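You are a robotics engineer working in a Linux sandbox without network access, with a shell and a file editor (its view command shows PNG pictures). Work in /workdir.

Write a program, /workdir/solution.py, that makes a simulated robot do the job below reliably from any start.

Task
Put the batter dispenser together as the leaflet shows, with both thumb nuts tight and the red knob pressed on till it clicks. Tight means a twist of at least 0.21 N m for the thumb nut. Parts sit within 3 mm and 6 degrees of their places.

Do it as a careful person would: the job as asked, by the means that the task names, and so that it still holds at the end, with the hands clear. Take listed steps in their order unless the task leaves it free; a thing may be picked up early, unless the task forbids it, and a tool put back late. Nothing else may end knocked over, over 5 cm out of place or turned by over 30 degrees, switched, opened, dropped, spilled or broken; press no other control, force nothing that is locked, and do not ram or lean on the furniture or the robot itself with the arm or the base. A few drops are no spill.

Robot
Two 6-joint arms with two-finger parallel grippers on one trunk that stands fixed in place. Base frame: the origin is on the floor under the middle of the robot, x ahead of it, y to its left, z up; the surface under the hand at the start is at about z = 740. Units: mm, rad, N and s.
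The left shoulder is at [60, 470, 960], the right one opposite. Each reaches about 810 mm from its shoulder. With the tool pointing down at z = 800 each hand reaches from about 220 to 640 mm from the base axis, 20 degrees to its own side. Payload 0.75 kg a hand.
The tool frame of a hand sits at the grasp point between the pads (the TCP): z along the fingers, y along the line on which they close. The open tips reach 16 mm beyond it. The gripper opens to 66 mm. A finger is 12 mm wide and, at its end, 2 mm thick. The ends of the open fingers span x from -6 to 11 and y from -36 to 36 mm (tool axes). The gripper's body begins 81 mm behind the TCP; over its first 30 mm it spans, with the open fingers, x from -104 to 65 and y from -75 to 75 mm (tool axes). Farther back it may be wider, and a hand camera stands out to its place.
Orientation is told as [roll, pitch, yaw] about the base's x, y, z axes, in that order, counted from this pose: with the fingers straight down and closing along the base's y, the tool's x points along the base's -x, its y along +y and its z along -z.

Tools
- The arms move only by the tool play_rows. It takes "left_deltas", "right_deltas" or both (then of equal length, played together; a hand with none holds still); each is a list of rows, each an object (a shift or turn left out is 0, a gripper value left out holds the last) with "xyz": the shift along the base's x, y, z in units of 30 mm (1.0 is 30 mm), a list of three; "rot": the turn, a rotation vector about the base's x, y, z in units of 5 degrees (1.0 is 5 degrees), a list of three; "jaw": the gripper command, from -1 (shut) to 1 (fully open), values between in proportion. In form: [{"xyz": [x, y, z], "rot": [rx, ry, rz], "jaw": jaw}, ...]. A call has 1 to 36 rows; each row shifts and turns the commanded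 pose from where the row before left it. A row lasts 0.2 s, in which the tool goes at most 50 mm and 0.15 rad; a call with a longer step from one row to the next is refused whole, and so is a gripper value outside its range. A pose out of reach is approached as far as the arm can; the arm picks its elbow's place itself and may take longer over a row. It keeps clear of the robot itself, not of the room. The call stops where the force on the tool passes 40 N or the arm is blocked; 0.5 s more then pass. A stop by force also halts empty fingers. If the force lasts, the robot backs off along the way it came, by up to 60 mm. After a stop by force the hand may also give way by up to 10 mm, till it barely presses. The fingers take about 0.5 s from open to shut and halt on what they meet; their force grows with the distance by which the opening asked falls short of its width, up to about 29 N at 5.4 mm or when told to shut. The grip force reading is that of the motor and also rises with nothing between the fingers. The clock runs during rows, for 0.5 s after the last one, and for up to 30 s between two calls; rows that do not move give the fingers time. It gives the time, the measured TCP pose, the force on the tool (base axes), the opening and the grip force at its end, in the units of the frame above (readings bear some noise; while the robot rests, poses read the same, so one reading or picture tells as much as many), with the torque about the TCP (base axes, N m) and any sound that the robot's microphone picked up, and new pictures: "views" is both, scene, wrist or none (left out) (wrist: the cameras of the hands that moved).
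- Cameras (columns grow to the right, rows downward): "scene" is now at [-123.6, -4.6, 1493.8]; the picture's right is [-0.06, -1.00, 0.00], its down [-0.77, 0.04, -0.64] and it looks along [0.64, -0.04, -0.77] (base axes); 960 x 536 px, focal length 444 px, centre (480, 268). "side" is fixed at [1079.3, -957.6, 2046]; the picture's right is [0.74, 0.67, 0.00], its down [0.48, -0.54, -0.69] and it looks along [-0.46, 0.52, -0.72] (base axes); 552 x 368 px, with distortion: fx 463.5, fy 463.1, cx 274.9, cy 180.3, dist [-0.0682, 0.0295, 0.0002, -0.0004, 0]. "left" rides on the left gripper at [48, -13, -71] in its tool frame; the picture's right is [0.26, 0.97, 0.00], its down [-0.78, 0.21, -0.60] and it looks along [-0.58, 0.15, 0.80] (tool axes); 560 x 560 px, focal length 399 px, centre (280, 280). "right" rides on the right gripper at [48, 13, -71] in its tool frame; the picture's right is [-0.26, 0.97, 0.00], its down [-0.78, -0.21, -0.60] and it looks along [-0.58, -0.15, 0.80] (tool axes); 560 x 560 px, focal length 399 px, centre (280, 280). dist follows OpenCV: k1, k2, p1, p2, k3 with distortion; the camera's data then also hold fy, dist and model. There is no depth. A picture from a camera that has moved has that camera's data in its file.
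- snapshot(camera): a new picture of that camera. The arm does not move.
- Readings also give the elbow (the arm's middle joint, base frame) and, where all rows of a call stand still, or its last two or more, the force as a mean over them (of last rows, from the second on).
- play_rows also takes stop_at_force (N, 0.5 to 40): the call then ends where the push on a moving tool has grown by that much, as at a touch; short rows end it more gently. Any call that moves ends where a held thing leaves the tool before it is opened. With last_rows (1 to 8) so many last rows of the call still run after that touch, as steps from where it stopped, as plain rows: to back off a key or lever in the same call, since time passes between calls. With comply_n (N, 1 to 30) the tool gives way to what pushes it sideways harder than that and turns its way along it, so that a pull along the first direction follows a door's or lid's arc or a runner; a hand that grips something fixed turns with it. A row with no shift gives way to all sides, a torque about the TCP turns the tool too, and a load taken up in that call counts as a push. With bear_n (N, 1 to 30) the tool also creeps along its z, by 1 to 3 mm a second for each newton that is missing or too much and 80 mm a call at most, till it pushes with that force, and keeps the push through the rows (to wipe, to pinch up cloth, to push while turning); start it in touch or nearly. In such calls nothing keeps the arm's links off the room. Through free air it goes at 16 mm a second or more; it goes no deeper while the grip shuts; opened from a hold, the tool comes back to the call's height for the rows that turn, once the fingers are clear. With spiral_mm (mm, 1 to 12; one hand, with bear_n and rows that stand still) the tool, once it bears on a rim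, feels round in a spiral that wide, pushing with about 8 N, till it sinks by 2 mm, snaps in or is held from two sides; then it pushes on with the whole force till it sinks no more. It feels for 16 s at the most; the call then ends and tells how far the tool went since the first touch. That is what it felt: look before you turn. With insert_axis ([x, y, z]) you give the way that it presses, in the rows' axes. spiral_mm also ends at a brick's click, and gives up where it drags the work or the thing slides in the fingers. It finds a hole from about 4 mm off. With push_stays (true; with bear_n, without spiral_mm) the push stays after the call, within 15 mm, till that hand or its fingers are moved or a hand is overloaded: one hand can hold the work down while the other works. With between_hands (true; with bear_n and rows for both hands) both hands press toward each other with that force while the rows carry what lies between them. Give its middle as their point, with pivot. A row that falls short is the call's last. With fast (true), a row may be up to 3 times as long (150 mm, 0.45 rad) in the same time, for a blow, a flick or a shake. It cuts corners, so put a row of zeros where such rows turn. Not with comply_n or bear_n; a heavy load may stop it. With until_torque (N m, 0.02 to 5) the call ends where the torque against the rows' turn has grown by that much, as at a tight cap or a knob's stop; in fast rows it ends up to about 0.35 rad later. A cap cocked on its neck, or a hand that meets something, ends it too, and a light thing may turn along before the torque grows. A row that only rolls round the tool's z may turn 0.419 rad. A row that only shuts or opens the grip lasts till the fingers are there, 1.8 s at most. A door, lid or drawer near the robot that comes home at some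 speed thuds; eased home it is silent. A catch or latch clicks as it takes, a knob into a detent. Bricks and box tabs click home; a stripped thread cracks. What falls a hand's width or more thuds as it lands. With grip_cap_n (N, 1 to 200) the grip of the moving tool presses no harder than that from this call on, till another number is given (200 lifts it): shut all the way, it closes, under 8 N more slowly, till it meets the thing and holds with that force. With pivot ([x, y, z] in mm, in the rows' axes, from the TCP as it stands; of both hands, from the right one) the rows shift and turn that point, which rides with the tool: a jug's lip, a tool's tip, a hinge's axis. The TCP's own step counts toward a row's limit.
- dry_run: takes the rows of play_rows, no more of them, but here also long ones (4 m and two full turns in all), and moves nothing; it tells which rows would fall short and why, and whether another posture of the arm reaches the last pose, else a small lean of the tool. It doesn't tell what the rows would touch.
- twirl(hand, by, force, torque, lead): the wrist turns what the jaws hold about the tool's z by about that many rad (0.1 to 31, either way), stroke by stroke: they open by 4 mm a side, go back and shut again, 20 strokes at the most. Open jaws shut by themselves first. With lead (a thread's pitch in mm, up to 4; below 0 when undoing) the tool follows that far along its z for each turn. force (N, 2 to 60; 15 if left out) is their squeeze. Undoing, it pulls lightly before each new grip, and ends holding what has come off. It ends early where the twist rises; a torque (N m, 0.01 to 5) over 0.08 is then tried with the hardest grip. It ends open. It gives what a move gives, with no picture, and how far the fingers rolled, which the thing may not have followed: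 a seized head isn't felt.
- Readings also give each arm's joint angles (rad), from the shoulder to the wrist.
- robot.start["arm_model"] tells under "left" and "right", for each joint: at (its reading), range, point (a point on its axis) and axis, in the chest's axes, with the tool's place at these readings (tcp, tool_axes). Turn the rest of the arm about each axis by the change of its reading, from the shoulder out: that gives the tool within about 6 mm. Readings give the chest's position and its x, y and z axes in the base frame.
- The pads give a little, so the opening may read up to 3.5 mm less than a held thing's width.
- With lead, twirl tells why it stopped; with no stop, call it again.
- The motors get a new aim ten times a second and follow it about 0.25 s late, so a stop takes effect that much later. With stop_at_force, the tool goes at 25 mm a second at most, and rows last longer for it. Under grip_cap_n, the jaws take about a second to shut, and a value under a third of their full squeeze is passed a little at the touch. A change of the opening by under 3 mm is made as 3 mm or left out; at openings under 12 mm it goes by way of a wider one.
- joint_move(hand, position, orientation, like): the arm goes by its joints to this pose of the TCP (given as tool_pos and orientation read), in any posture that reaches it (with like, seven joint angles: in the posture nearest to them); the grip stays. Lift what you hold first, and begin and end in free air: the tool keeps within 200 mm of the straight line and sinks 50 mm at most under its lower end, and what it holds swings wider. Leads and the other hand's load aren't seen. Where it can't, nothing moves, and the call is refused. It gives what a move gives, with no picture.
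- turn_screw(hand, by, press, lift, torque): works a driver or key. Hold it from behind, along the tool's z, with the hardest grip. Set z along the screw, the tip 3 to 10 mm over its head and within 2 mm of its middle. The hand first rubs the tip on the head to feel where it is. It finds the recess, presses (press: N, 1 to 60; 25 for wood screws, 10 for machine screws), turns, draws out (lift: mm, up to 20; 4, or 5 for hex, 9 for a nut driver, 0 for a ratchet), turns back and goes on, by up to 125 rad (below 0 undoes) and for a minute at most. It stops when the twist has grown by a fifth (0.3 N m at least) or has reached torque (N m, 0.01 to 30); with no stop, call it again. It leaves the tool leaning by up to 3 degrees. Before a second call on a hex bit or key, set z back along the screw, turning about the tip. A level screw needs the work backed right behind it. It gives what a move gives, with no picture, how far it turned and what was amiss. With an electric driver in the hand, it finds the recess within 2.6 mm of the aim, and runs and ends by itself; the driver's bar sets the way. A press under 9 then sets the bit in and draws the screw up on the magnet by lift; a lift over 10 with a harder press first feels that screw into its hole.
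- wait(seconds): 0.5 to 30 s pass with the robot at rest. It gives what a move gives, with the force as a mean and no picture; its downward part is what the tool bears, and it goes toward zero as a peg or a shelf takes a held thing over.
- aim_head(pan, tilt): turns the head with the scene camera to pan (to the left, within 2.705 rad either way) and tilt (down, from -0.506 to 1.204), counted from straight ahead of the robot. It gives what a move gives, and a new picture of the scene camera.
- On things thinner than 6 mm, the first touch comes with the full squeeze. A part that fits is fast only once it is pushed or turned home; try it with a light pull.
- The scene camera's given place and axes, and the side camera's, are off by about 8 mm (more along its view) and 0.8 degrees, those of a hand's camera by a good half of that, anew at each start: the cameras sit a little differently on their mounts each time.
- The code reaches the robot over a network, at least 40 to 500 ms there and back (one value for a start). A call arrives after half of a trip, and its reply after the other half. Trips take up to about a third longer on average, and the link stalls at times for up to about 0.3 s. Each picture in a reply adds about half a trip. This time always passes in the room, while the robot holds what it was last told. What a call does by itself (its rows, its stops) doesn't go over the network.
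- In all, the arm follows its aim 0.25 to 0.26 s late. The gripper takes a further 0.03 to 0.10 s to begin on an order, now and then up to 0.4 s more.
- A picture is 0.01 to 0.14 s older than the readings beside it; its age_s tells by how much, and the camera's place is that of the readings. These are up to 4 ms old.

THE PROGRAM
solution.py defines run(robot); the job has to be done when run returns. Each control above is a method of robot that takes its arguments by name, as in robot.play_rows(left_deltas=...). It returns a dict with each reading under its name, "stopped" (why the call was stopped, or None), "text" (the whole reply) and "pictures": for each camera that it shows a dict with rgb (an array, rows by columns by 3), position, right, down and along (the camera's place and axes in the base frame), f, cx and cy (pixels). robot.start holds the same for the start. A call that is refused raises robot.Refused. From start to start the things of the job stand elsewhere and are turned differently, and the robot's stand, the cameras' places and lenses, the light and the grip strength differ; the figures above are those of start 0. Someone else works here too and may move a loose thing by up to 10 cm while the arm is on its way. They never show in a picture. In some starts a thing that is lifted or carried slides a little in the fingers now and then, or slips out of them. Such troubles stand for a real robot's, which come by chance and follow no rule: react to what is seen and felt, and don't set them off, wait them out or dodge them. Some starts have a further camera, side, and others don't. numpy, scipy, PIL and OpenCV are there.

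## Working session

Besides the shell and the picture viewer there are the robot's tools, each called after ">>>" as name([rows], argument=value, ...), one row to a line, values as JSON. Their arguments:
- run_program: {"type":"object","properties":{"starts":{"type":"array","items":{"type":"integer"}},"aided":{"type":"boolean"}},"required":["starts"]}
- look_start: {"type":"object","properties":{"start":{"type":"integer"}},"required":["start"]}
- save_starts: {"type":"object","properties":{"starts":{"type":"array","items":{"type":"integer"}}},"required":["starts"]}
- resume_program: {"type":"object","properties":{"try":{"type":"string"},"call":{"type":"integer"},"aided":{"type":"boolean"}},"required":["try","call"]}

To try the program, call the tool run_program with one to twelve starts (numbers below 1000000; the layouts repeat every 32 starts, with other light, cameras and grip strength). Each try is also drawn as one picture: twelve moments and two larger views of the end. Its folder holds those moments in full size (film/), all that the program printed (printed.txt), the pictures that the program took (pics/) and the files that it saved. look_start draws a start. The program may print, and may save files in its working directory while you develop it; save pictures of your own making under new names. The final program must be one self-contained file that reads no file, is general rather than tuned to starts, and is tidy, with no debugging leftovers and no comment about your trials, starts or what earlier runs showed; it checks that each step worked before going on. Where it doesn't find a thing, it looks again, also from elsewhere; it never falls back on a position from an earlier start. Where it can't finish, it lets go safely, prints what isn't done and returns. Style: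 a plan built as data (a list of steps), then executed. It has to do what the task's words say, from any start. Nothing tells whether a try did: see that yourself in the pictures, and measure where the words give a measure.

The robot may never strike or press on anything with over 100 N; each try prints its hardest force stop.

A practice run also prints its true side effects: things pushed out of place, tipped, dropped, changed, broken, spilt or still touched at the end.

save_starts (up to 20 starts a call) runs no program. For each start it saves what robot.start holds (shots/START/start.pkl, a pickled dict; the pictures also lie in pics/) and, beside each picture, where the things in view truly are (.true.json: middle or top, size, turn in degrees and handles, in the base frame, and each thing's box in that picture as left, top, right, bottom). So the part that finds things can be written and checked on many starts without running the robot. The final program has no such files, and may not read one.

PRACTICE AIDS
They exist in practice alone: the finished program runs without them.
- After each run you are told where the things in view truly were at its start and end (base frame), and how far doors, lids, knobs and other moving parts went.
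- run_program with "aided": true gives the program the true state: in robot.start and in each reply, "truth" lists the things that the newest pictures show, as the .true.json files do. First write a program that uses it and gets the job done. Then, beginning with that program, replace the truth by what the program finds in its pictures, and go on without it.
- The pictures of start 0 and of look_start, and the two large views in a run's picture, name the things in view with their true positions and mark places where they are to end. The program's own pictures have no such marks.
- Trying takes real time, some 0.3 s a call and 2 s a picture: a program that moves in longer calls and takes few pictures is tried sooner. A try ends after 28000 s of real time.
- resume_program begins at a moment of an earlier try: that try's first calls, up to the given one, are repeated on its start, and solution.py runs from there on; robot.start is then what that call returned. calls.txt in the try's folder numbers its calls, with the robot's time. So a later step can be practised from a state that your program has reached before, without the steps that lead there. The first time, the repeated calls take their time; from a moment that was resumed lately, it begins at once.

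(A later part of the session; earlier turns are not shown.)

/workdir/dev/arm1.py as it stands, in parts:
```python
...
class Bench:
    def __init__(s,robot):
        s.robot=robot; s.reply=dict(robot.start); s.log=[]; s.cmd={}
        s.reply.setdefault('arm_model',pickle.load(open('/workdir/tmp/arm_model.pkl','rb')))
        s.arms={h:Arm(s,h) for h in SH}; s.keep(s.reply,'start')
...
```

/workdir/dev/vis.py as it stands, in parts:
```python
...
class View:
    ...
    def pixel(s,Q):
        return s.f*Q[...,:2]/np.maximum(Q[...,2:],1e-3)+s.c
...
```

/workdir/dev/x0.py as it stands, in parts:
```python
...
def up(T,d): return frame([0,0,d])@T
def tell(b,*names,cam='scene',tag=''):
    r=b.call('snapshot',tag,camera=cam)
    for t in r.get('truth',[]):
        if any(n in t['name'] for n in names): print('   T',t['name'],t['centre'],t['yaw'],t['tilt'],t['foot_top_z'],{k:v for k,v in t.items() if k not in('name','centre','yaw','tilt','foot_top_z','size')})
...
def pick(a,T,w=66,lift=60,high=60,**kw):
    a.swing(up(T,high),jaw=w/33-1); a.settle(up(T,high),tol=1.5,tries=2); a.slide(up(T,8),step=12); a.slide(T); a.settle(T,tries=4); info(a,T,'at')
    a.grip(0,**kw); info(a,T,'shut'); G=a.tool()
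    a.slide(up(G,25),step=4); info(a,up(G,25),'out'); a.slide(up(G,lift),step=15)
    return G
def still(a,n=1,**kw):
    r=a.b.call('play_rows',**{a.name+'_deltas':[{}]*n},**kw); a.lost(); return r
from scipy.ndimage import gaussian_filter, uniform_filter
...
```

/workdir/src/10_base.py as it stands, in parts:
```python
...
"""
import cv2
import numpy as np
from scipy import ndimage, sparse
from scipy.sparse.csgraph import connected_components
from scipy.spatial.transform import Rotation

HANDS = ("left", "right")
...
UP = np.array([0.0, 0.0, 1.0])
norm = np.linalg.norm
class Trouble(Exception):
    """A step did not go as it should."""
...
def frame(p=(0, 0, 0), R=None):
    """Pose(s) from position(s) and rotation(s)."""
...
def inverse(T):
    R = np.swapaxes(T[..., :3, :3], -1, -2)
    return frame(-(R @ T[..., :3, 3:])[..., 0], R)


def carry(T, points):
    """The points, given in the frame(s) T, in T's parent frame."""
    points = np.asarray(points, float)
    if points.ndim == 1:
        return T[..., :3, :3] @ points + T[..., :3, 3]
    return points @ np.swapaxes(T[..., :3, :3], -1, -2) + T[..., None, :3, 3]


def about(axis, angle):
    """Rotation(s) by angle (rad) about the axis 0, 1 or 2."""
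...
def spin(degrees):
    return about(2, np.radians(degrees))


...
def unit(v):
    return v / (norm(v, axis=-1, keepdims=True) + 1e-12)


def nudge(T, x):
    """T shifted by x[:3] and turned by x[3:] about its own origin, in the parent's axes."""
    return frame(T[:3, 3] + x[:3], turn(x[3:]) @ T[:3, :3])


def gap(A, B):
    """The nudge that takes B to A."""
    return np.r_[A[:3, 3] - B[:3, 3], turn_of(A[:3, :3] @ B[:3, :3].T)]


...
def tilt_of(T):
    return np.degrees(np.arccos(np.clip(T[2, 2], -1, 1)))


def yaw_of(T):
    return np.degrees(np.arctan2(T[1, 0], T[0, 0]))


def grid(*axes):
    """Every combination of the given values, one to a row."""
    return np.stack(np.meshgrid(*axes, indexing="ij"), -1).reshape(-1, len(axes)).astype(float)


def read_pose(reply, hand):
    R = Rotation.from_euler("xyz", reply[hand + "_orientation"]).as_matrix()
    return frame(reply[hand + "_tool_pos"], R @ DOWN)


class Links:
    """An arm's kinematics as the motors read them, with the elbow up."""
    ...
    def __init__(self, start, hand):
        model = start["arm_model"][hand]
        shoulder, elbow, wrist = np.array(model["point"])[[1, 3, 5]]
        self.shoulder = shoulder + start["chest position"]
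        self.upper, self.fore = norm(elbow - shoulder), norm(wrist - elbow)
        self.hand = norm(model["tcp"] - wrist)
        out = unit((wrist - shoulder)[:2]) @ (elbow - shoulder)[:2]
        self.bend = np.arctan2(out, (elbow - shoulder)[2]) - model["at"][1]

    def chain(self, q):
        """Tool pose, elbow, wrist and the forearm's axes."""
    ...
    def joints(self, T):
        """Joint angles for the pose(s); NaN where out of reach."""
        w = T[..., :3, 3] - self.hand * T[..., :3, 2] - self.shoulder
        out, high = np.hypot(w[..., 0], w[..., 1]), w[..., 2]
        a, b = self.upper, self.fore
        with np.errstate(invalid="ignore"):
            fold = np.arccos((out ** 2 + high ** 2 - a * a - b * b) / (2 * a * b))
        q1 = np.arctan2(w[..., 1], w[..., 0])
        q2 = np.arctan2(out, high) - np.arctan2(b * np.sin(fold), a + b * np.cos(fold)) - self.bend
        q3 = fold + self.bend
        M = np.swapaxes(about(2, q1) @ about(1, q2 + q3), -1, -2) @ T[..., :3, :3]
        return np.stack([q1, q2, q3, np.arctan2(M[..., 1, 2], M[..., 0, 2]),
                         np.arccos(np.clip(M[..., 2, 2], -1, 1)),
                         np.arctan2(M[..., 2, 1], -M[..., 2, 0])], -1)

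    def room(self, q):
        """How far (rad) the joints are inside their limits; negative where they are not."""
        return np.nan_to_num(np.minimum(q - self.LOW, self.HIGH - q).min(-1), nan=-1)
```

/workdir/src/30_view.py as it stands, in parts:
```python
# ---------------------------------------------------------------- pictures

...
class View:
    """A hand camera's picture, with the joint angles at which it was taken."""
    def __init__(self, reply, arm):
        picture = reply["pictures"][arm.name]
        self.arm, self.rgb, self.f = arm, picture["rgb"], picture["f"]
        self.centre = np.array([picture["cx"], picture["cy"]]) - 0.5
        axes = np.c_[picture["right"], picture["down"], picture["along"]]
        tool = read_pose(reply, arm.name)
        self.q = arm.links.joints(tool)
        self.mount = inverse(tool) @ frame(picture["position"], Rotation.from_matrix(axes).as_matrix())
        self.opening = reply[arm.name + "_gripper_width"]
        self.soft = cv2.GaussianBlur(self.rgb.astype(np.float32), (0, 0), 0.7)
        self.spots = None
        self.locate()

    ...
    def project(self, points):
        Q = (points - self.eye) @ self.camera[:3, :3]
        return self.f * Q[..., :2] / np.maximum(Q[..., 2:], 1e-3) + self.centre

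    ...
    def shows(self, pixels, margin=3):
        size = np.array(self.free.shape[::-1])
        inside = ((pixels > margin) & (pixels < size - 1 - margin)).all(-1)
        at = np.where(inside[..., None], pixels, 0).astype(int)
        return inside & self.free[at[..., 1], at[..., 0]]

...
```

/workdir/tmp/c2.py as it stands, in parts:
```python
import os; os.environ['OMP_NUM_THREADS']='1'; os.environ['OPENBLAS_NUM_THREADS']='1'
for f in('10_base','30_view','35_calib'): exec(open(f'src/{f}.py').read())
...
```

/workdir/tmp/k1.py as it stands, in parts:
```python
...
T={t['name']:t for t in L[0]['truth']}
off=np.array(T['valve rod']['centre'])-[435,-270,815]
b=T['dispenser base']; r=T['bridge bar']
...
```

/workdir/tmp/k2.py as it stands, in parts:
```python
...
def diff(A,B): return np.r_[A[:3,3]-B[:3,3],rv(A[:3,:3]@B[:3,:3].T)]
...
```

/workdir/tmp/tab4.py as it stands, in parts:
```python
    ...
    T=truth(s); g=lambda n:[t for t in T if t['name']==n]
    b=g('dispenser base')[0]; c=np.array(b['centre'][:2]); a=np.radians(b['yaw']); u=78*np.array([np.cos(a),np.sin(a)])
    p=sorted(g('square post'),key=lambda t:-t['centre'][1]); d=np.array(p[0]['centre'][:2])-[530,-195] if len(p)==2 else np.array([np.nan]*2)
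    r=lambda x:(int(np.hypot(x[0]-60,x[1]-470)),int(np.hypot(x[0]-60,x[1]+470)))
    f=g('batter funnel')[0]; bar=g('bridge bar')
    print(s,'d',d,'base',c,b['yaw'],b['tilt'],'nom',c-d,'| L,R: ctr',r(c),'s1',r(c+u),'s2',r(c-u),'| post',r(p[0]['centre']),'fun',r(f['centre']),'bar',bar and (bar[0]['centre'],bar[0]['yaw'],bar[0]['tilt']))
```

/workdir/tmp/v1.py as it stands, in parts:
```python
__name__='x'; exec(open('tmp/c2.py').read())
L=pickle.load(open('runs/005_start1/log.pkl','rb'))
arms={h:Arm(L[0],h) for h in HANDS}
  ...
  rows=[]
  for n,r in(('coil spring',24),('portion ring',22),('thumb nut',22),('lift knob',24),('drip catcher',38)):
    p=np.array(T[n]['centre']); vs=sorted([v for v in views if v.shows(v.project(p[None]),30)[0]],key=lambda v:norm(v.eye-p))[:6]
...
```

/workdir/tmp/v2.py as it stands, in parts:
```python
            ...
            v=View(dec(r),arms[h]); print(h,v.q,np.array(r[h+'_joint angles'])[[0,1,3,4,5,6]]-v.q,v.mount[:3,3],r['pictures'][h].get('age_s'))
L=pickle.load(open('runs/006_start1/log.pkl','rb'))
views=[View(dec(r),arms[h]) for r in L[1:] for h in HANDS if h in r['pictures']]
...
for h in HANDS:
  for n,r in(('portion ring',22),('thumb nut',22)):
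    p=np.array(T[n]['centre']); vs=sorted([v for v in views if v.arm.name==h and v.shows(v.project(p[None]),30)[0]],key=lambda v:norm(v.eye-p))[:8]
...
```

View /workdir/tmp/m.png

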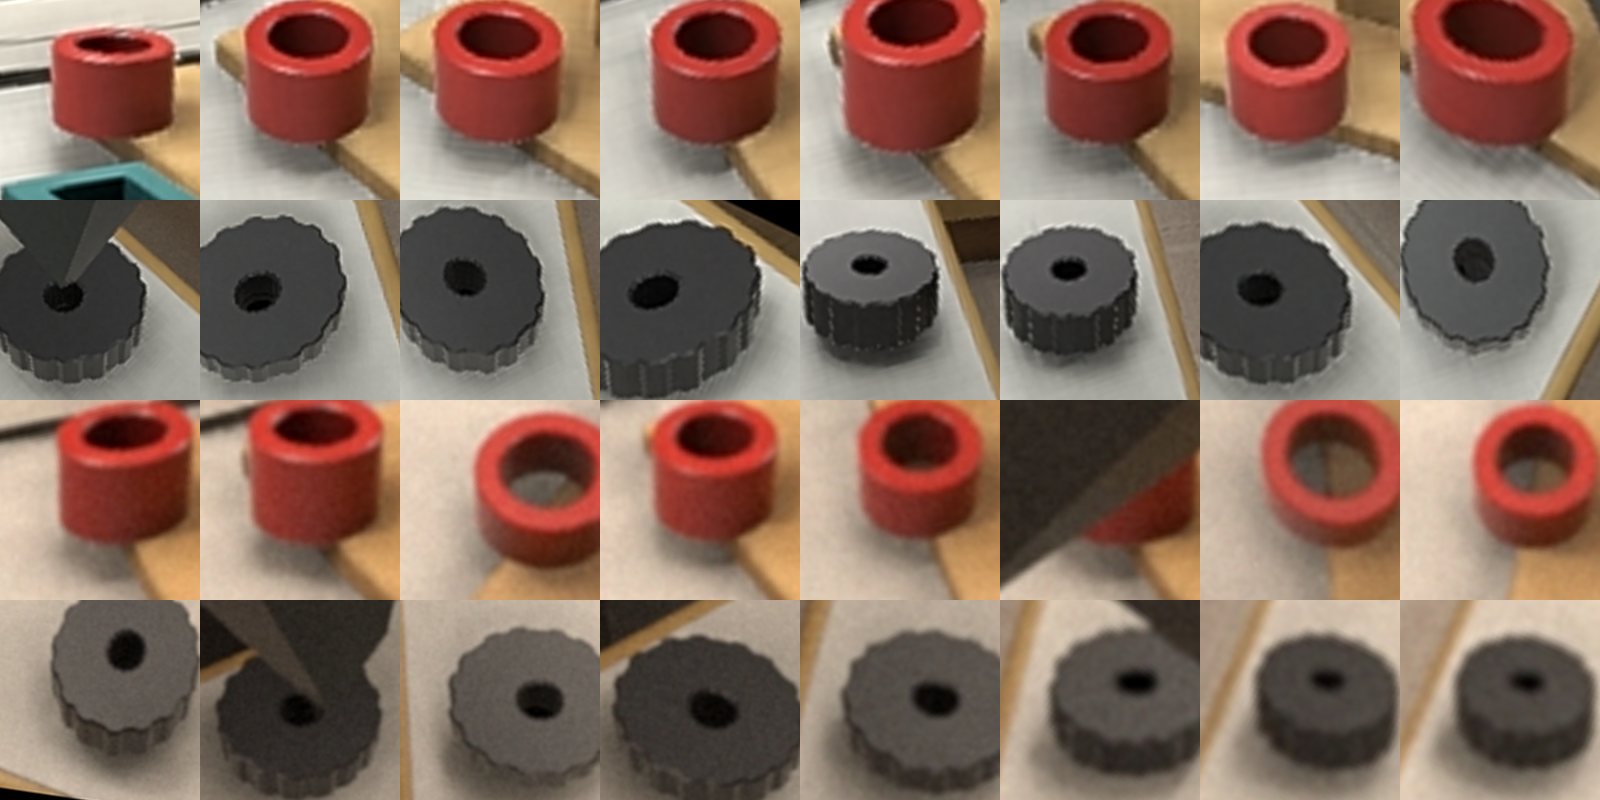

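```bash
cd /workdir; cat > src/20_shape.py <<'E'
# ---------------------------------------------------------------- shapes

class Shape:
    """A rigid thing made of boxes and turned profiles, with its foot at z = 0."""

    def __init__(self, colour=None):
        self.colour = colour
        self.lines, self.circles, self.cones, self.boxes = [], [], [], []
        self.skin = np.zeros((0, 3))

    def loop(self, x, y, z, half_x, half_y):
        """Draws a level rectangle."""
        corners = [(x + a * half_x, y + b * half_y, z) for a, b in [(-1, -1), (1, -1), (1, 1), (-1, 1)]]
        self.lines += list(zip(corners, corners[1:] + corners[:1]))
        return self

    def circle(self, x, y, z, radius):
        """Draws a level circle."""
        self.circles.append((x, y, z, radius, 0, 1, 0, -1))
        return self

    def box(self, x, y, z0, z1, half_x, half_y, foot=True):
        self.loop(x, y, z1, half_x, half_y)
        if foot:
            self.loop(x, y, z0, half_x, half_y)
            self.lines += [(corner, corner[:2] + (z1,)) for corner, _ in self.lines[-4:]]
        low, high = np.array([x - half_x, y - half_y, z0]), np.array([x + half_x, y + half_y, z1])
        self.boxes.append((low, high))
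        points = grid(*[np.linspace(a, b, int((b - a) / 4) + 2) for a, b in zip(low, high)])
        self.skin = np.vstack([self.skin, points[((points == low) | (points == high)).any(1)]])
        return self

    def lathe(self, profile, x=0, y=0, hidden=()):
        """Adds a turned profile of (radius, height) points; the `hidden` ones show no crease."""
        profile = np.array(profile, float)
        normals = unit(np.diff(profile, axis=0))[:, ::-1] * [1, -1]
        for i, (radius, z) in enumerate(profile):
            before, after = normals[max(i - 1, 0)], normals[min(i, len(normals) - 1)]
            if radius == 0 or i in hidden:
                continue
            if 0 < i < len(normals) and before @ after > 0.75:
                self.circles.append((x, y, z, radius, *before, *after))
            else:
                self.circle(x, y, z, radius)
        for a, b in zip(profile, profile[1:]):
            self.cones.append((x, y, *a, *b))
            for radius, z in np.linspace(a, b, int(norm(b - a) / 4) + 2):
                angle = np.linspace(0, 2 * np.pi, int(radius * 1.5) + 4, endpoint=False)
                ring = np.c_[x + radius * np.cos(angle), y + radius * np.sin(angle), z + 0 * angle]
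                self.skin = np.vstack([self.skin, ring])
        return self

    def outline(self, eye, step):
        """Points on the edges that can be seen from `eye`, and the edges' directions there."""
        lines = list(self.lines)
        for x, y, r0, z0, r1, z1 in self.cones:
            if z0 != z1:
                reach = (r0 + (r1 - r0) * (eye[2] - z0) / (z1 - z0)) / (np.hypot(eye[0] - x, eye[1] - y) + 1e-6)
                for side in (-1, 1) if abs(reach) < 1 else ():
                    angle = np.arctan2(eye[1] - y, eye[0] - x) + side * np.arccos(reach)
                    c, s = np.cos(angle), np.sin(angle)
                    lines.append([(x + r0 * c, y + r0 * s, z0), (x + r1 * c, y + r1 * s, z1)])
        points, ways = [], []
        for a, b in np.array(lines, float).reshape(-1, 2, 3):
            n = max(1, round(norm(b - a) / step))
            points.append(a + (np.arange(n)[:, None] + 0.5) / n * (b - a))
            ways.append(np.tile(unit(b - a), (n, 1)))
        for x, y, z, radius, r0, z0, r1, z1 in self.circles:
            angle = np.linspace(0, 2 * np.pi, max(8, round(2 * np.pi * radius / step)), endpoint=False)
            out = np.c_[np.cos(angle), np.sin(angle), 0 * angle]
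            ring = (x, y, z) + radius * out
            across, above = ((eye - ring) * out).sum(1), eye[2] - z
            rim = (across * r0 + above * z0) * (across * r1 + above * z1) < 0
            points.append(ring[rim])
            ways.append(np.cross(UP, out[rim]))
        points, ways = np.vstack(points), np.vstack(ways)
        seen = ~self.hides(points, eye) & (norm(np.cross(ways, unit(eye - points)), axis=1) > 0.2)
        return points[seen], ways[seen]

    def hides(self, points, eye):
        """Which of the points this shape hides from `eye`."""
        far = norm(eye - points, axis=1)
        way = (eye - points) / far[:, None]
        hit = np.zeros(len(points), bool)
        with np.errstate(all="ignore"):
            for low, high in self.boxes:
                a, b = (low + 0.1 - points) / way, (high - 0.1 - points) / way
                enter, leave = np.minimum(a, b).max(1), np.maximum(a, b).min(1)
                hit |= (leave > enter) & (leave > 0) & (enter < far)
            for x, y, r0, z0, r1, z1 in self.cones:
                flat = points[:, :2] - (x, y)
                if z0 == z1:
                    t = (z0 - points[:, 2]) / way[:, 2]
                    radius = norm(flat + t[:, None] * way[:, :2], axis=1)
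                    hit |= (t > 0.5) & (t < far) & ((radius - r0) * (radius - r1) < 0)
                    continue
                slope = (r1 - r0) / (z1 - z0)
                radius = r0 + slope * (points[:, 2] - z0)
                a = (way[:, :2] ** 2).sum(1) - (slope * way[:, 2]) ** 2
                b = (flat * way[:, :2]).sum(1) - radius * slope * way[:, 2]
                root = np.sqrt(b * b - a * ((flat ** 2).sum(1) - radius ** 2))
                for t in ((root - b) / a, (-root - b) / a):
                    z = points[:, 2] + t * way[:, 2]
                    hit |= (t > 0.5) & (t < far) & ((z - z0) * (z - z1) < 0)
        return hit

E
cat > src/32_fit.py <<'E'
# ---------------------------------------------------------------- fitting shapes to pictures

class Sight:
    """The part of a shape's outline that one view would show, were the shape at `pose`.

    A held thing's pose is given in the tool's frame. `others` are the (shape, pose)
    of things in the room that may stand in the way.
    """

    def __init__(self, view, shape, pose, count, held=False, others=()):
        self.view, self.anchor = view, view.tool if held else np.eye(4)
        world = self.anchor @ pose
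        eye = carry(inverse(world), view.eye)
        points, ways = shape.outline(eye, shape.length / count)
        there = carry(world, points)
        seen = view.shows(view.project(there)) & (norm(there - view.eye, axis=1) > 20)
        for other, where in others:
            if seen.any():
                seen[seen] = ~other.hides(carry(inverse(where), there[seen]), carry(inverse(where), view.eye))
        self.points, self.ways = points[seen], ways[seen]

    def pixels(self, poses):
        """Where the outline falls in the picture, and its normals there."""
        world = self.anchor @ poses
        at = self.view.project(carry(world, self.points))
        along = unit(self.view.project(carry(world, self.points + 0.1 * self.ways)) - at)
        return at, along[..., ::-1] * [-1, 1]

    def matches(self, poses, slack):
        """For each pose, how many outline points have a like edge within `slack` pixels."""
        at, normals = self.pixels(poses)
        return np.exp(-0.5 * (self.view.edge_distance(at, normals) / slack) ** 2).sum(-1)


def polish(shape, pose, guess, spread, views, pivot, held=False, others=(), reaches=(6, 4, 3, 2, 2)):
    """Draws the shape's outline onto the nearby edges, to a fraction of a pixel.

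    The pose is held toward `guess` by `spread`: mm along, and degrees about, the
    parent's axes, turning about the shape's point `pivot`.
    """
    centred, wanted = pose @ frame(pivot), guess @ frame(pivot)
    for reach in reaches:
        pose, rows, offsets, strengths = centred @ frame(-pivot), [], [], []
        for view in views:
            sight = Sight(view, shape, pose, 400, held, others)
            if len(sight.points) == 0:
                continue
            at, normals = sight.pixels(pose)
            offset, strength = view.edges_across(at, normals, reach)
            rows.append(np.stack([((sight.pixels(nudge(centred, 0.01 * step) @ frame(-pivot))[0] - at)
                                   * normals).sum(1) / 0.01 for step in np.eye(6)], 1))
            offsets.append(offset)
            strengths.append(strength)
        if not rows:
            return pose, np.array(spread, float)
        J, offset, strength, x = np.vstack(rows), np.vstack(offsets), np.vstack(strengths), np.zeros(6)
        for scale in np.geomspace(0.5 * reach, max(0.2 * reach, 0.6), 6):
            share = strength * np.exp(-0.5 * ((offset - (J @ x)[:, None]) / scale) ** 2)
            total = share.sum(1) + 1e-9
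            weight = 0.15 * total / (total + 0.25) * np.minimum(1, 1.5 * share.max(1)) / max(scale, 1) ** 2
            H = J.T @ (weight[:, None] * J) + np.diag(np.power(spread, -2.0))
            pull = J.T @ (weight * (share * offset).sum(1) / total) - gap(centred, wanted) / np.square(spread)
            x = np.linalg.solve(H, pull)
        centred = nudge(centred, x)
    return centred @ frame(-pivot), np.sqrt(np.diag(np.linalg.inv(H)))


def agreement(shape, pose, views, held=False, others=()):
    """The share of the shape's visible outline that the pictures bear out."""
    sights = [Sight(view, shape, pose, 400, held, others) for view in views]
    return sum(s.matches(pose, 1.5) for s in sights) / (sum(len(s.points) for s in sights) + 10)


def fit(shape, guess, spread, views, pivot=None, held=False, others=()):
    """The pose near `guess` that fits the pictures best: by a narrowing random search, then polished."""
    pivot = shape.middle if pivot is None else np.asarray(pivot, float)
    spread, rng = np.array(spread, float), np.random.default_rng(0)
    centred = guess @ frame(pivot)

    def poses(x):
        turned = Rotation.from_rotvec(np.radians(x[:, 3:])).as_matrix() @ centred[:3, :3]
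        return frame(centred[:3, 3] + x[:, :3], turned) @ frame(-pivot)

    best = np.zeros((1, 6))
    for width, slack in [(1, 6), (0.5, 4), (0.3, 3), (0.15, 2), (0.08, 1.5)]:
        sights = [Sight(view, shape, poses(best)[0], 90, held, others) for view in views]
        x = np.vstack([best, best[rng.integers(len(best), size=700)] + width * spread * rng.normal(size=(700, 6))])
        score = sum(s.matches(poses(x), slack) for s in sights) / (sum(len(s.points) for s in sights) + 1)
        best = x[np.argsort(0.004 * ((x / spread) ** 2).sum(1) - score)[:10]]
    tried = [polish(shape, start, guess, spread, views, pivot, held, others) for start in (poses(best)[0], guess)]
    scores = [agreement(shape, pose, views, held, others) for pose, _ in tried]
    return tried[np.argmax(scores)] + (max(scores),)

E
python3 - <<'E'
s=open('/workdir/src/30_view.py').read()
s=s.replace("        self.spots = None\n","        self.spots = self.distances = None\n")
s=s.rstrip()+'''

    def edge_distance(self, pixels, normals):
        """How far (pixels) it is to the nearest edge that runs the same way."""
        if self.distances is None:
            tone = np.log(cv2.GaussianBlur(self.soft, (0, 0), 0.9) + 25)
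            dx, dy = (cv2.Sobel(tone, cv2.CV_32F, *order) / 8 for order in [(1, 0), (0, 1)])
            channel = (dx * dx + dy * dy).argmax(2)[..., None]
            dx, dy = (np.take_along_axis(d, channel, 2)[..., 0] for d in (dx, dy))
            least = max(0.009, 2.5 * np.median(np.hypot(dx, dy)[self.free]))
            edges = cv2.Canny((1e4 * dx).astype(np.int16), (1e4 * dy).astype(np.int16),
                              1e4 * least, 1.6e4 * least, L2gradient=True) > 0
            way = np.arctan2(dy, dx) * 8 / np.pi
            self.distances = np.zeros((8,) + edges.shape, np.uint8)
            for k in range(8):
                like = edges & self.free & (abs((way - k + 4) % 8 - 4) < 1)
                far = cv2.distanceTransform((~like).astype(np.uint8), cv2.DIST_L2, 3)
                self.distances[k] = np.minimum(4 * far, 255)
        x, y = (np.clip(pixels[..., i] + 0.5, 0, self.free.shape[1 - i] - 1).astype(int) for i in (0, 1))
        k = np.round(np.arctan2(normals[..., 1], normals[..., 0]) * 8 / np.pi).astype(int) % 8
        return self.distances[k, y, x] / np.float32(4)

    def edges_across(self, pixels, normals, reach):
        """Offsets and strengths (0 to 1) of the edges met within `reach` along each normal."""
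        steps = np.arange(-reach - 1.5, reach + 1.51, 0.5)
        line = pixels[:, None] + steps[:, None] * normals[:, None]
        along = (normals[:, ::-1] * [-1, 1])[:, None]
        tones = sum(cv2.remap(self.soft, (line + a * along).astype(np.float32), None, cv2.INTER_CUBIC,
                              borderMode=cv2.BORDER_REPLICATE) for a in (-1.5, 0, 1.5)) / 3
        slope = np.sqrt(((tones[:, 2:] - tones[:, :-2]) ** 2).mean(2))
        left, middle, right = slope[:, :-2], slope[:, 1:-1], slope[:, 2:]
        contrast = middle / (tones[:, 2:-2].mean(2) + 25)
        peak = (middle > left) & (middle >= right) & (contrast > 0.012)
        offset = steps[2:-2] + 0.25 * (left - right) / np.minimum(left - 2 * middle + right, -1e-9)
        return np.where(peak, offset, 0), np.where(peak, contrast / (contrast + 0.05), 0)

'''
open('/workdir/src/30_view.py','w').write(s)
s=open('/workdir/src/20_shape.py').read()
s=s.replace('''    def outline(self''','''    @cached_property
    def middle(self):
        return (self.skin.min(0) + self.skin.max(0)) / 2

    @cached_property
    def length(self):
        """About how long its edges are in all."""
        return (sum(norm(np.subtract(a, b)) for a, b in self.lines) + sum(6.3 * c[3] for c in self.circles)
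                + sum(2 * abs(c[5] - c[3]) for c in self.cones))

    def outline(self''')
open('/workdir/src/20_shape.py','w').write(s)
s=open('/workdir/src/10_base.py').read()
s=s.replace("import cv2\n","from functools import cached_property\n\nimport cv2\n").replace("from scipy import ndimage, sparse\nfrom scipy.sparse.csgraph import connected_components\n","from scipy import ndimage\n")
open('/workdir/src/10_base.py','w').write(s)
E
cat > src/40_arm.py <<'E'
# ---------------------------------------------------------------- moving an arm

class Arm:
    """One arm, moved to true poses in spite of its errors, sag and friction.

    `error` holds the six joints' zero errors (degrees) and the nudge of the camera on
    its mount. How far the joints trail their aim is learnt on the way, in `lag`: an
    offset of the command (6), each joint's friction (6), sag (6) and a drifting rest (6).
    """

    ERROR_SPREAD = np.array([0.4, 0.4, 0.4, 2, 2, 2.5, 2.7, 2.7, 2.7, 0.3, 0.3, 0.3])
    OFFSET_SPREAD = np.array([3, 3, 4, 10, 10, 10.0])

    def __init__(self, bench, name):
        self.bench, self.name, self.links = bench, name, Links(bench.reply, name)
        self.error, self.stand = np.zeros(12), np.eye(4)
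        self.lag = np.r_[0, 0, -8, 0, 0, 0, 3, 13, 6.5, 2, 2.5, 3, -20, -6, 0, -7, -3, -13, np.zeros(6)]
        self.doubt = np.diag(np.r_[self.OFFSET_SPREAD, 1.5, 3, 2, 1, 1, 1, [5] * 6, [2] * 6] ** 2)
        self.aim = self.q

    @property
    def q(self):
        return self.links.joints(read_pose(self.bench.reply, self.name))

    @property
    def tool(self):
        return self.place(self.q)

    def reading(self, what):
        return np.array(self.bench.reply[f"{self.name}_{what}"])

    def place(self, q):
        """The tool's true pose at these joint readings."""
        return self.stand @ self.links.pose(q + np.radians(self.error[:6]))

    def camera(self, q, mount):
        return self.place(q) @ nudge(mount, self.error[6:])

    def joints(self, T):
        return self.links.joints(inverse(self.stand) @ T) - np.radians(self.error[:6])

    def trailing(self, q, way):
        """The matrix that takes `lag` to the joints' lag (mrad) when they come to q by `way`."""
        T, elbow, wrist, fore = self.links.chain(q)
        shoulder, level, R = self.links.shoulder, about(2, q[0])[:, 1], T[:3, :3]
        axes = np.array([UP, level, level, fore[:, 2], (fore @ about(2, q[3]))[:, 1], R[:, 2]])
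        levers = T[:3, 3] - np.array([shoulder, shoulder, elbow, wrist, wrist, wrist])
        back = np.linalg.inv(np.vstack([np.cross(axes, levers).T, axes.T]))
        links, sag = [unit(elbow - shoulder), fore[:, 2], R[:, 2]], np.zeros((6, 6))
        for k, (joint, link) in enumerate([(1, 0), (1, 1), (1, 2), (2, 1), (2, 2), (3, 2)]):
            sag[joint, k] = -np.cross(axes[joint], links[link])[2]
        return np.c_[1000 * back[:, :3], back[:, 3:] @ R, np.diag(way), sag, np.eye(6)]

    def play(self, path, opening=None, pressing=False, **options):
        """Runs along a path of joint readings; tells whether it got to the end unstopped."""
        start = last = self.q
        aims, way = [self.aim], np.zeros(6)
        for q in path:
            moves = abs(q - last) > 8e-4
            way, last = np.where(moves, np.sign(q - last), way), np.where(moves, q, last)
            aims.append(np.where(moves, q + self.trailing(q, way) @ self.lag / 1000, aims[-1]))
        peak = aims[-1]
        aims += [peak, peak, peak - 0.8 * way * self.lag[6:12] / 1000]
        poses = self.links.pose(aims)
        steps = [gap(b, a) for a, b in zip(poses, poses[1:])]
        rows = [{"xyz": list(step[:3] / 30), "rot": list(step[3:] / 5)} for step in steps]
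        if opening is not None:
            rows[0]["jaw"] = opening / 33 - 1
        reply = self.bench.call("play_rows", **{self.name + "_deltas": rows}, **options)
        self.aim = aims[-1]
        if reply["stopped"] or "out of reach" in reply["text"]:
            self.restart()
            return False
        moved = norm(self.q - start)
        self.doubt += np.diag(np.r_[[0.1 + 0.5 * moved] * 3, [0] * 15, [0.3 + 5 * moved] * 6] ** 2)
        if not pressing and way.any():
            H = self.trailing(self.q, way)[way != 0]
            gain = self.doubt @ H.T @ np.linalg.inv(H @ self.doubt @ H.T + 1.5 ** 2 * np.eye(len(H)))
            self.lag += gain @ (1000 * (peak - self.q)[way != 0] - H @ self.lag)
            self.lag[6:12] = np.clip(self.lag[6:12], 0.5, 20)
            self.doubt -= gain @ H @ self.doubt
        return True

    def restart(self):
        """After a stop the robot takes its measured pose as the command."""
        self.aim, self.lag[:6] = self.q, 0
        self.doubt[:6] = self.doubt[:, :6] = 0
        self.doubt[:6, :6] = np.diag(self.OFFSET_SPREAD ** 2)

    def follow(self, waypoints, step=30.0, **options):
        """Runs through joint waypoints in rows of `step` mm, easing to rest at the last."""
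        waypoints = np.vstack([self.q, waypoints])
        marks = np.linspace(0, len(waypoints) - 1, 12 * (len(waypoints) - 1) + 1)
        fine = np.array([np.interp(marks, np.arange(len(waypoints)), q) for q in waypoints.T]).T
        poses = self.links.pose(fine)
        turns = Rotation.from_matrix(poses[1:, :3, :3] @ np.swapaxes(poses[:-1, :3, :3], 1, 2)).magnitude()
        far = np.r_[0, np.cumsum(np.maximum(norm(np.diff(poses[:, :3, 3], axis=0), axis=1), 300 * turns))]
        left = [0.0]
        while left[-1] < far[-1]:
            left.append(left[-1] + min(step, 1.5 + left[-1]))
        path = np.array([np.interp(far[-1] - np.array(left[-2::-1] or left), far, q) for q in fine.T]).T
        for piece in np.array_split(path, -(-len(path) // 33)):
            if not self.play(piece, **options):
                return False
        return True

    def line(self, start, end):
        """Joint readings along the straight way between two tool poses."""
        way = gap(end, start)
        count = int(max(norm(way[:3]) / 15, norm(way[3:]) / 4)) + 1
        return self.joints(np.array([nudge(start, way * (i + 1) / count) for i in range(count)]))

    def slide(self, T, step=20.0, **options):
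        path = self.line(self.tool, T)
        if self.links.room(path).min() < -0.06:
            raise Trouble(f"the {self.name} arm does not reach")
        return self.follow(path, step, **options)

    def settle(self, T, within=0.6, tries=4):
        """Goes to T in free air and corrects what friction leaves."""
        for _ in range(tries):
            miss = gap(self.tool, T)
            if max(norm(miss[:2]), abs(miss[2]) / 2, norm(miss[3:])) < within:
                return
            self.slide(T)

    def grip(self, opening, force=200):
        """Opens or shuts the fingers; gives the opening that they come to."""
        rows = [{"jaw": opening / 33 - 1}] + [{}] * (2 if force == 200 else 6)
        self.bench.call("play_rows", **{self.name + "_deltas": rows}, grip_cap_n=force)
        return float(self.reading("gripper_width"))

    def look(self):
        self.bench.call("snapshot", camera=self.name)
        return View(self.bench.reply, self)


class Bench:
    """The robot, its latest readings and its two arms."""

    def __init__(self, robot):
        self.robot, self.reply = robot, dict(robot.start)
        self.arms = [Arm(self, name) for name in HANDS]

    def call(self, control, **arguments):
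        self.reply = {**self.reply, "stopped": None, **getattr(self.robot, control)(**arguments)}
        return self.reply

E
cat > src/25_parts.py <<'E'
# ---------------------------------------------------------------- the kit

SPAN = 78.0


def base_shape():
    shape = Shape("teal").box(0, 0, 0, 14, 94.4, 54.2, foot=False).lathe([(31.5, 14), (31.5, 18), (28.5, 18), (28.5, 14)], hidden=(0, 3))
    for x in (-SPAN, SPAN):
        shape.box(x, 0, 14, 38, 10.9, 10.9).loop(x, 0, 38, 6.2, 6.2)
    return shape


def funnel_shape():
    shape = Shape().lathe([(12, 0), (12, 12), (54, 66.5), (54, 105), (52, 105), (52, 67.5), (10, 13)], hidden=(6,))
    for x in (-SPAN, SPAN):
        shape.box(x * 73.3 / SPAN, 0, 97.5, 105, 19.7, 13).circle(x, 0, 105, 3.75)
    return shape


def bar_shape():
    shape = Shape("teal").box(0, 0, 0, 8, 93, 13)
    for x, radius in [(-SPAN, 3.4), (0, 4.7), (SPAN, 3.4)]:
        shape.circle(x, 0, 8, radius)
    return shape


def workplace_shape():
    shape = Shape().box(424.7, -232.2, 740, 748, 149.3, 82.1, foot=False).box(424.7, 182, 740, 748, 149.3, 82, foot=False)
    for y in (-195, -270):
        shape.box(530, y, 748, 767.3, 11.3, 11.3)
    return shape.lathe([(15.8, 748), (15.8, 759.3)], 435, -270)


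BALL = [(12 * np.sin(a), 12 - 12 * np.cos(a)) for a in np.radians([0, 27, 54, 81, 108, 135, 160])]
BASE, FUNNEL, BAR, WORKPLACE = base_shape(), funnel_shape(), bar_shape(), workplace_shape()
CUP = Shape().lathe([(0, 0), (26, 0), (26, 26), (24, 26), (24, 2), (0, 2)])
POST = Shape().box(0, 0, 0, 137, 6, 6).lathe([(3, 137), (3, 163), (0, 163)], hidden=(0,))
ROD = Shape().lathe(BALL + [(4, 70), (14, 70), (14, 73), (4, 73), (4, 134), (0, 134)], hidden=(7, 10))
SPRING = Shape().lathe([(7.3, 0), (7.3, 30), (5.5, 30)])
RING = Shape("red").lathe([(8.5, 0), (13.5, 0), (13.5, 18), (8.5, 18), (8.5, 0)], hidden=(4,))
NUT = Shape("dark").lathe([(3.3, 0), (7, 0), (7, 5), (13.7, 5), (13.7, 17), (3.3, 17), (3.3, 0)], hidden=(6,))
KNOB = Shape("red").lathe([(4, 0), (15, 0), (15, 17), (13.8, 19.4), (10.6, 21.3), (5.7, 22.5), (0, 23)])

E
cat > dev/o.py <<'E'
import os; os.environ['OMP_NUM_THREADS']='1'; os.environ['OPENBLAS_NUM_THREADS']='1'
import glob,pickle,time,sys
for f in sorted(glob.glob('/workdir/src/*.py')): exec(compile(open(f).read(),f,'exec'))
np.set_printoptions(suppress=True,precision=2,linewidth=200)
AM=pickle.load(open('/workdir/tmp/arm_model.pkl','rb'))
def load(run):
    run=run if '/' in run else sorted(glob.glob(f'/workdir/runs/{run}*'))[-1]
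    return pickle.load(open(run+'/log.pkl','rb'))
def dec(r):
    r=dict(r); r['pictures']={c:{**p,'rgb':cv2.imdecode(p['rgb'],1)[:,:,::-1].copy()} for c,p in r['pictures'].items()}; return r
class Dummy:
    def __init__(s,r): s.start={'arm_model':AM,**r}
ERR={1:[[-0.25,-0.25,-0.22,-1.41,-3.58,2.99,-2.85,-1.36,2.45,0.02,0.31,0.08],[-0.41,-0.34,0.22,-0.98,-0.75,1.71,-3.5,0.86,-0.87,0.33,0.41,0.01]],
22:[[0.01,0.14,0.52,0.58,0.23,0.33,-2.53,2.28,2.49,-0.25,0.16,-0.01],[0.65,0.17,0.35,-0.91,-0.72,-1.2,-1.38,-2.24,-0.13,0.35,-0.09,-0.01]]}
def views_of(L,arms,pick=lambda i,r:i>0):
    out=[]
    for i,r in enumerate(L):
        for a in arms:
            if a.name in r.get('pictures',{}) and pick(i,r):
                v=View(dec(r),a); v.n=i; out.append(v)
    return out
def draw(v,items,held=(),at=None,r=None,n=400,count=200,gamma=.75,edges=False):
    im=(255*(v.rgb[:,:,::-1]/255.)**gamma).astype(np.uint8)
    if edges:
        v.edge_distance(np.zeros((1,2)),np.ones((1,2))); im[v.distances.min(0)==0]=(0,255,0)
    if at is None: M=np.array([[-560/n,0,559.5],[0,-560/n,559.5]])
    else:
        at=np.array(at,float); u=v.project(at); s=r*v.f/norm(v.eye-at); up=v.project(at+[0,0,5])-u; a=np.arctan2(up[0],-up[1]); c,sn=np.cos(a),np.sin(a); k=2*s/n
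        M=np.array([[c*k,-sn*k,0],[sn*k,c*k,0]]); M[:,2]=u-M[:,:2]@[n/2,n/2]
    im=cv2.warpAffine(im,M,(n,n),flags=cv2.INTER_CUBIC|cv2.WARP_INVERSE_MAP); Mi=cv2.invertAffineTransform(M)
    for its,h,col in((items,False,(255,0,255)),(held,True,(0,255,0))):
        for sh,T in its:
            for u in Sight(v,sh,T,count,h).pixels(T)[0]: cv2.circle(im,tuple(np.round((Mi@[*u,1])*16).astype(int)),9,col,-1,cv2.LINE_AA,4)
    cv2.putText(im,f"{getattr(v,'n','')}{v.arm.name[0]}",(3,14),0,.5,(0,255,0),1)
    return im
def sheet(ims,cols=4,out='/workdir/tmp/m.png'):
    ims=list(ims); H=max(i.shape[0] for i in ims); W=max(i.shape[1] for i in ims)
    ims=[cv2.copyMakeBorder(i,0,H-i.shape[0],0,W-i.shape[1],0) for i in ims]
    while len(ims)%cols: ims.append(np.zeros_like(ims[0]))
    cv2.imwrite(out,np.vstack([np.hstack(ims[i:i+cols]) for i in range(0,len(ims),cols)]))
def near(views,p,n,m=20): p=np.array(p,float); return sorted([v for v in views if v.shows(v.project(p[None]),m)[0]],key=lambda v:norm(v.eye-p))[:n]
def show(T): return np.r_[T[:3,3],yaw_of(T),tilt_of(T)]
E
cat > tmp/f1.py <<'E'
exec(open('dev/o.py').read())
L=load('006_start1'); b=Bench(Dummy(L[0]))
for a,e in zip(b.arms,ERR[1]): a.error=np.array(e)
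V=views_of(L,b.arms,lambda i,r:r['tag']=='cal' and i%3==0)
t=time.time(); T,sd,q=fit(WORKPLACE,np.eye(4),[6,6,2,.3,.3,1],V); print(gap(T,np.eye(4)),sd,q,time.time()-t)
for a in b.arms: a.stand=inverse(T)
print(repr(gap(inverse(T),np.eye(4))))
V=views_of(L,b.arms,lambda i,r:r['tag']=='cal')+views_of(load('005_start1'),b.arms,lambda i,r:i>0)
V=[v for v in V if v.q[2]>.5]
S={'dispenser base':BASE,'batter funnel':FUNNEL,'bridge bar':BAR,'drip catcher':CUP,'square post':POST,'valve rod':ROD,'coil spring':SPRING,'portion ring':RING,'thumb nut':NUT,'lift knob':KNOB}
ims=[]
for t in L[0]['truth']:
    if t['name'] not in S: continue
    sh=S[t['name']]; G=frame(t['centre'],spin(t['yaw']))@frame(-sh.middle); vs=near(V,t['centre'],6); t0=time.time()
    T,sd,q=fit(sh,G,[2,2,1,3+t['tilt'],3+t['tilt'],3],vs)
    print(t['name'],t['centre'],t['yaw'],t['tilt'],show(T@frame(sh.middle)),sd,round(q,2),round(time.time()-t0,1))
    ims+=[draw(v,[(sh,T)],at=t['centre'],r=norm(np.ptp(sh.skin,axis=0))*.5,n=270) for v in vs[:3]]
sheet(ims,6)
E
python3 tmp/f1.py
```

```text
[14.82  6.27 -2.57  0.28 -0.54 -0.84] [0.14 0.1  0.12 0.04 0.06 0.03] 0.7157712 2.669813394546509
array([-14.7 ,  -6.47,   2.74,  -0.28,   0.54,   0.84])
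dispenser base [423.0, -20.0, 759.0] -88.0 0 [423.63 -20.66 759.02 -87.54   0.3 ] [0.17 0.12 0.17 0.18 0.13 0.2 ] 0.71 0.6
drip catcher [309.0, 282.0, 758.0] 113.0 12 [307.99 282.08 758.83 113.49  11.78] [0.15 0.09 0.09 0.26 0.66 3.  ] 0.76 0.5
square post [530.0, -195.0, 829.0] -90.0 0 [ 531.27 -195.94  829.05  -89.38    0.32] [0.1  0.08 0.29 0.1  0.13 0.72] 0.62 0.6
square post [530.0, -270.0, 829.0] -90.0 0 [ 530.96 -271.01  828.97  -90.25    0.5 ] [0.28 0.07 0.37 0.09 0.26 0.62] 0.67 0.5
batter funnel [505.0, 185.0, 800.0] -90.0 0 [505.29 183.71 800.5  -90.02   0.31] [0.21 0.17 0.14 0.17 0.2  0.16] 0.65 0.6
valve rod [435.0, -270.0, 815.0] -90.0 0 [ 436.09 -271.37  814.82  -90.      0.08] [0.18 0.09 0.25 0.13 0.22 3.  ] 0.76 0.5
coil spring [456.0, -226.0, 763.0] -14.0 0 [ 456.14 -227.52  761.74  -14.03    3.18] [0.11 0.11 0.13 0.5  0.51 3.  ] 0.67 0.3
portion ring [540.0, -151.0, 757.0] -80.0 0 [ 540.63 -151.96  756.68  -80.      1.3 ] [0.15 0.1  0.15 0.54 0.49 3.  ] 0.74 0.4
bridge bar [311.0, -28.0, 754.0] -92.0 0 [310.6  -29.42 756.32 -91.47   0.85] [0.06 0.13 0.12 0.13 0.41 0.07] 0.86 0.4
thumb nut [255.0, -57.0, 748.0] -75.0 0 [254.01 -58.72 750.25 -75.02   2.45] [0.1  0.1  0.2  0.77 0.7  3.  ] 0.78 0.4
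thumb nut [335.0, 147.0, 756.0] 78.0 0 [334.44 146.81 756.77  78.     2.24] [0.12 0.1  0.24 0.76 0.74 3.  ] 0.89 0.5
lift knob [254.0, -176.0, 751.0] 4.0 0 [ 254.28 -177.09  751.19    4.01    2.65] [0.13 0.13 0.25 1.33 1.31 3.  ] 0.74 0.4
```

View /workdir/tmp/m.png

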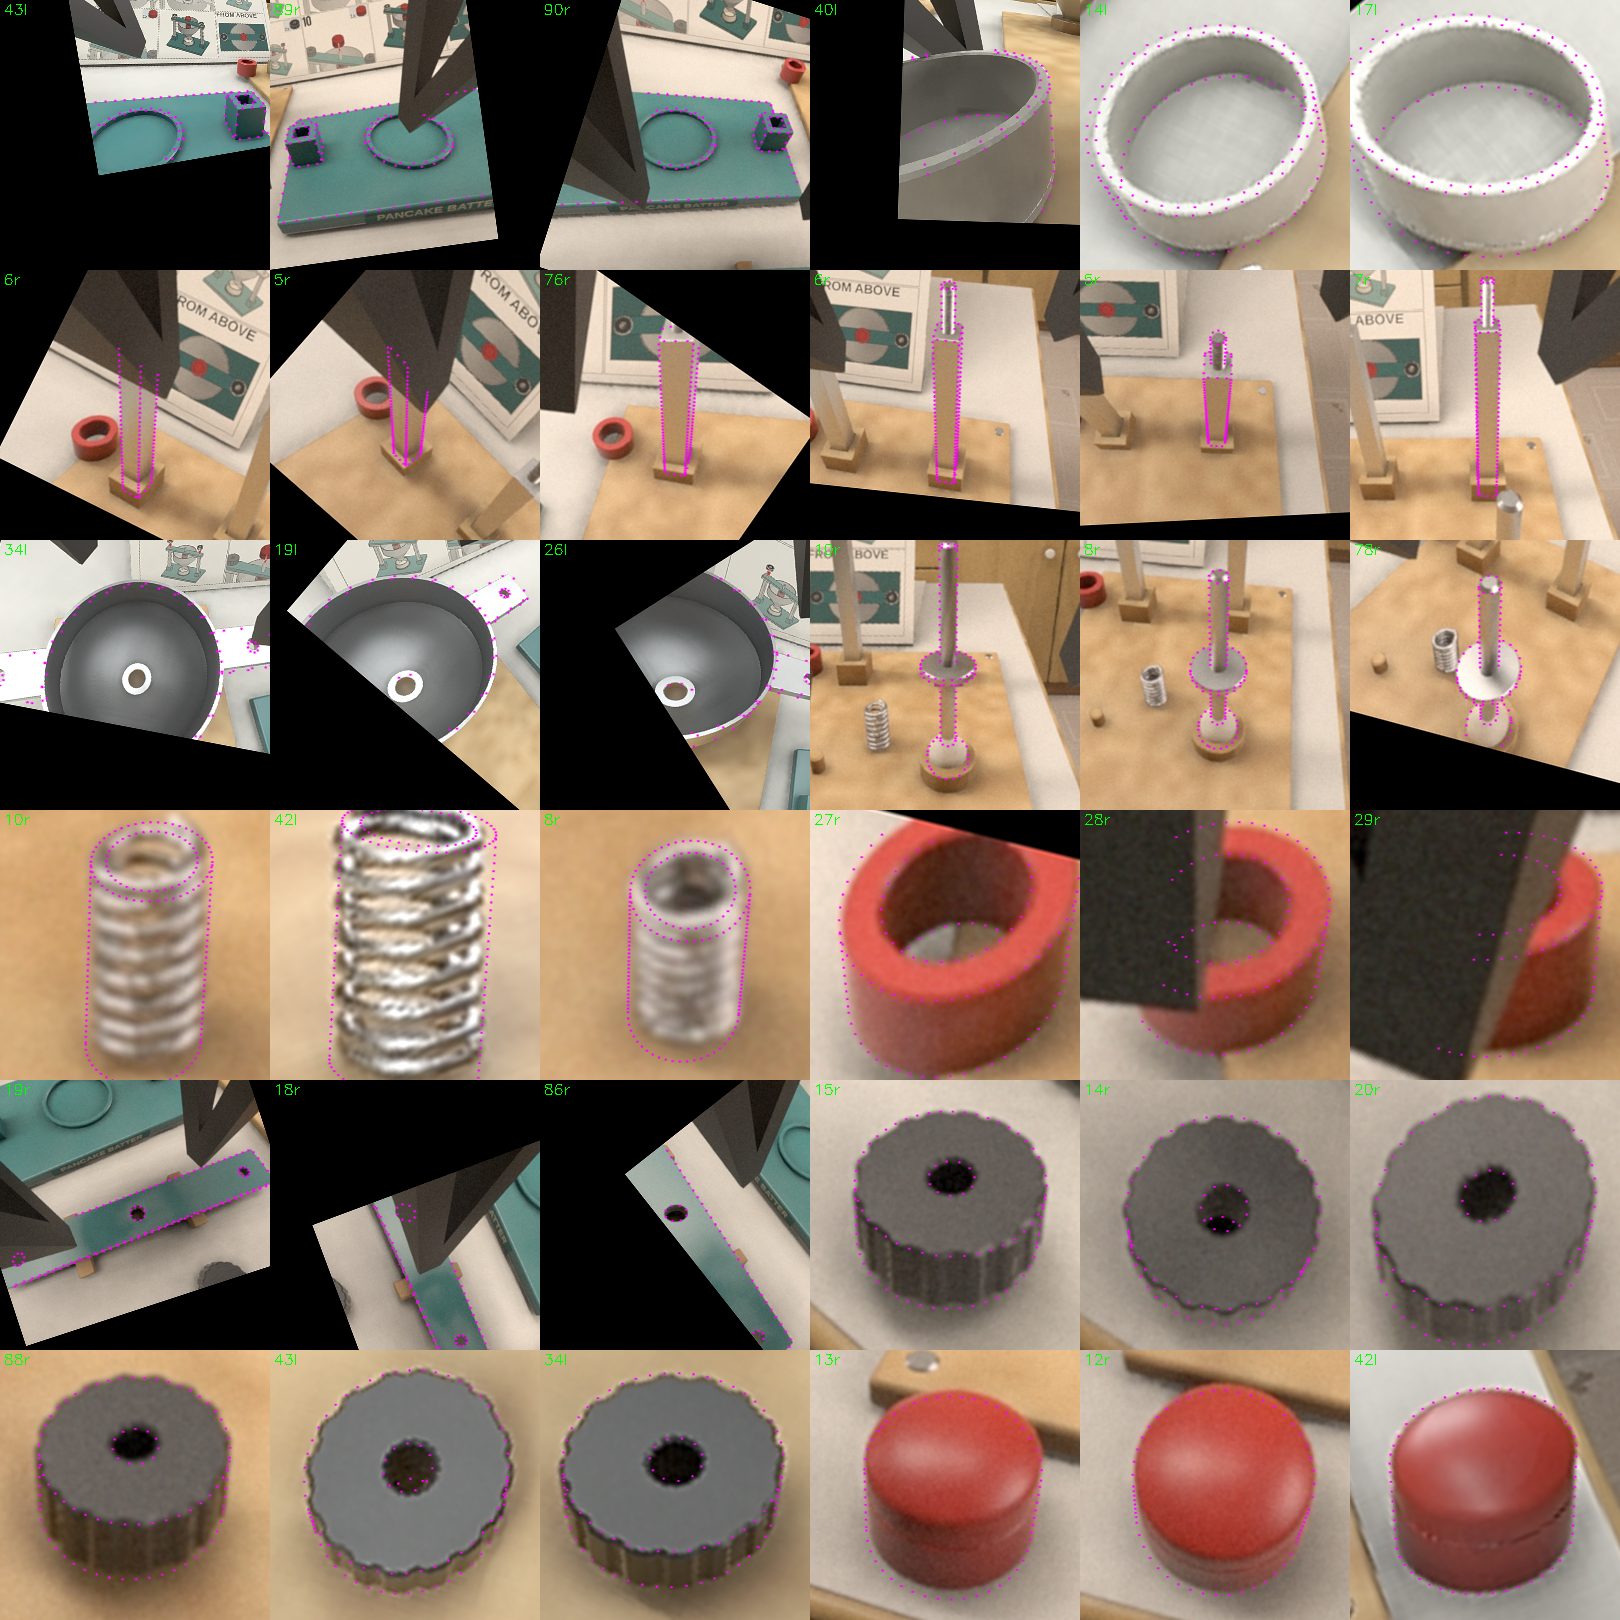

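```bash
cd /workdir; cat > tmp/f2.py <<'E'
exec(open('dev/o.py').read())
ims=[]; data=[]
for run,n in(('006_start1',1),('006_start22',22)):
    L=load(run); b=Bench(Dummy(L[0]))
    for a,e in zip(b.arms,ERR[n]): a.error=np.array(e)
    for a in b.arms:
        V=views_of(L,[a],lambda i,r:r['tag']=='cal')
        g=np.percentile([v.rgb.mean(2) for v in V],75,axis=0); m=g<125
        data.append((V[0],m))
        for v in views_of(L,[a],lambda i,r:r['tag']=='jaw'): data.append((v,cv2.GaussianBlur(v.rgb.max(2),(0,0),1)<75))
        v=V[0]; cam=inverse(v.tool)@v.camera
        for side in(-1,1):
            # picture of the finger's inner plane: x right, z down
            P=grid(np.arange(-60,25,.25),[side*v.opening/2],np.arange(-30,30,.25))[:,[2,1,0]]
            uv=v.project(carry(v.tool,P)).reshape(340,240,2).astype(np.float32)
            im=cv2.remap((255*(g/255)**.5).astype(np.uint8),uv,None,cv2.INTER_LINEAR); im=cv2.cvtColor(im,cv2.COLOR_GRAY2BGR)
            for x in range(-30,30,10): cv2.line(im,((x+30)*4,0),((x+30)*4,340),(0,0,255) if x==0 else (255,128,0),1)
            for z in range(-60,25,10): cv2.line(im,(0,(z+60)*4),(240,(z+60)*4),(0,0,255) if z==0 else (255,128,0),1)
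            ims.append(cv2.resize(im,None,fx=1.5,fy=1.5))
sheet(ims,4)
pickle.dump([(inverse(v.tool)@v.camera,v.opening,m) for v,m in data],open('tmp/fingers.pkl','wb'))
E
python3 tmp/f2.py
```

```text
(no output)
```

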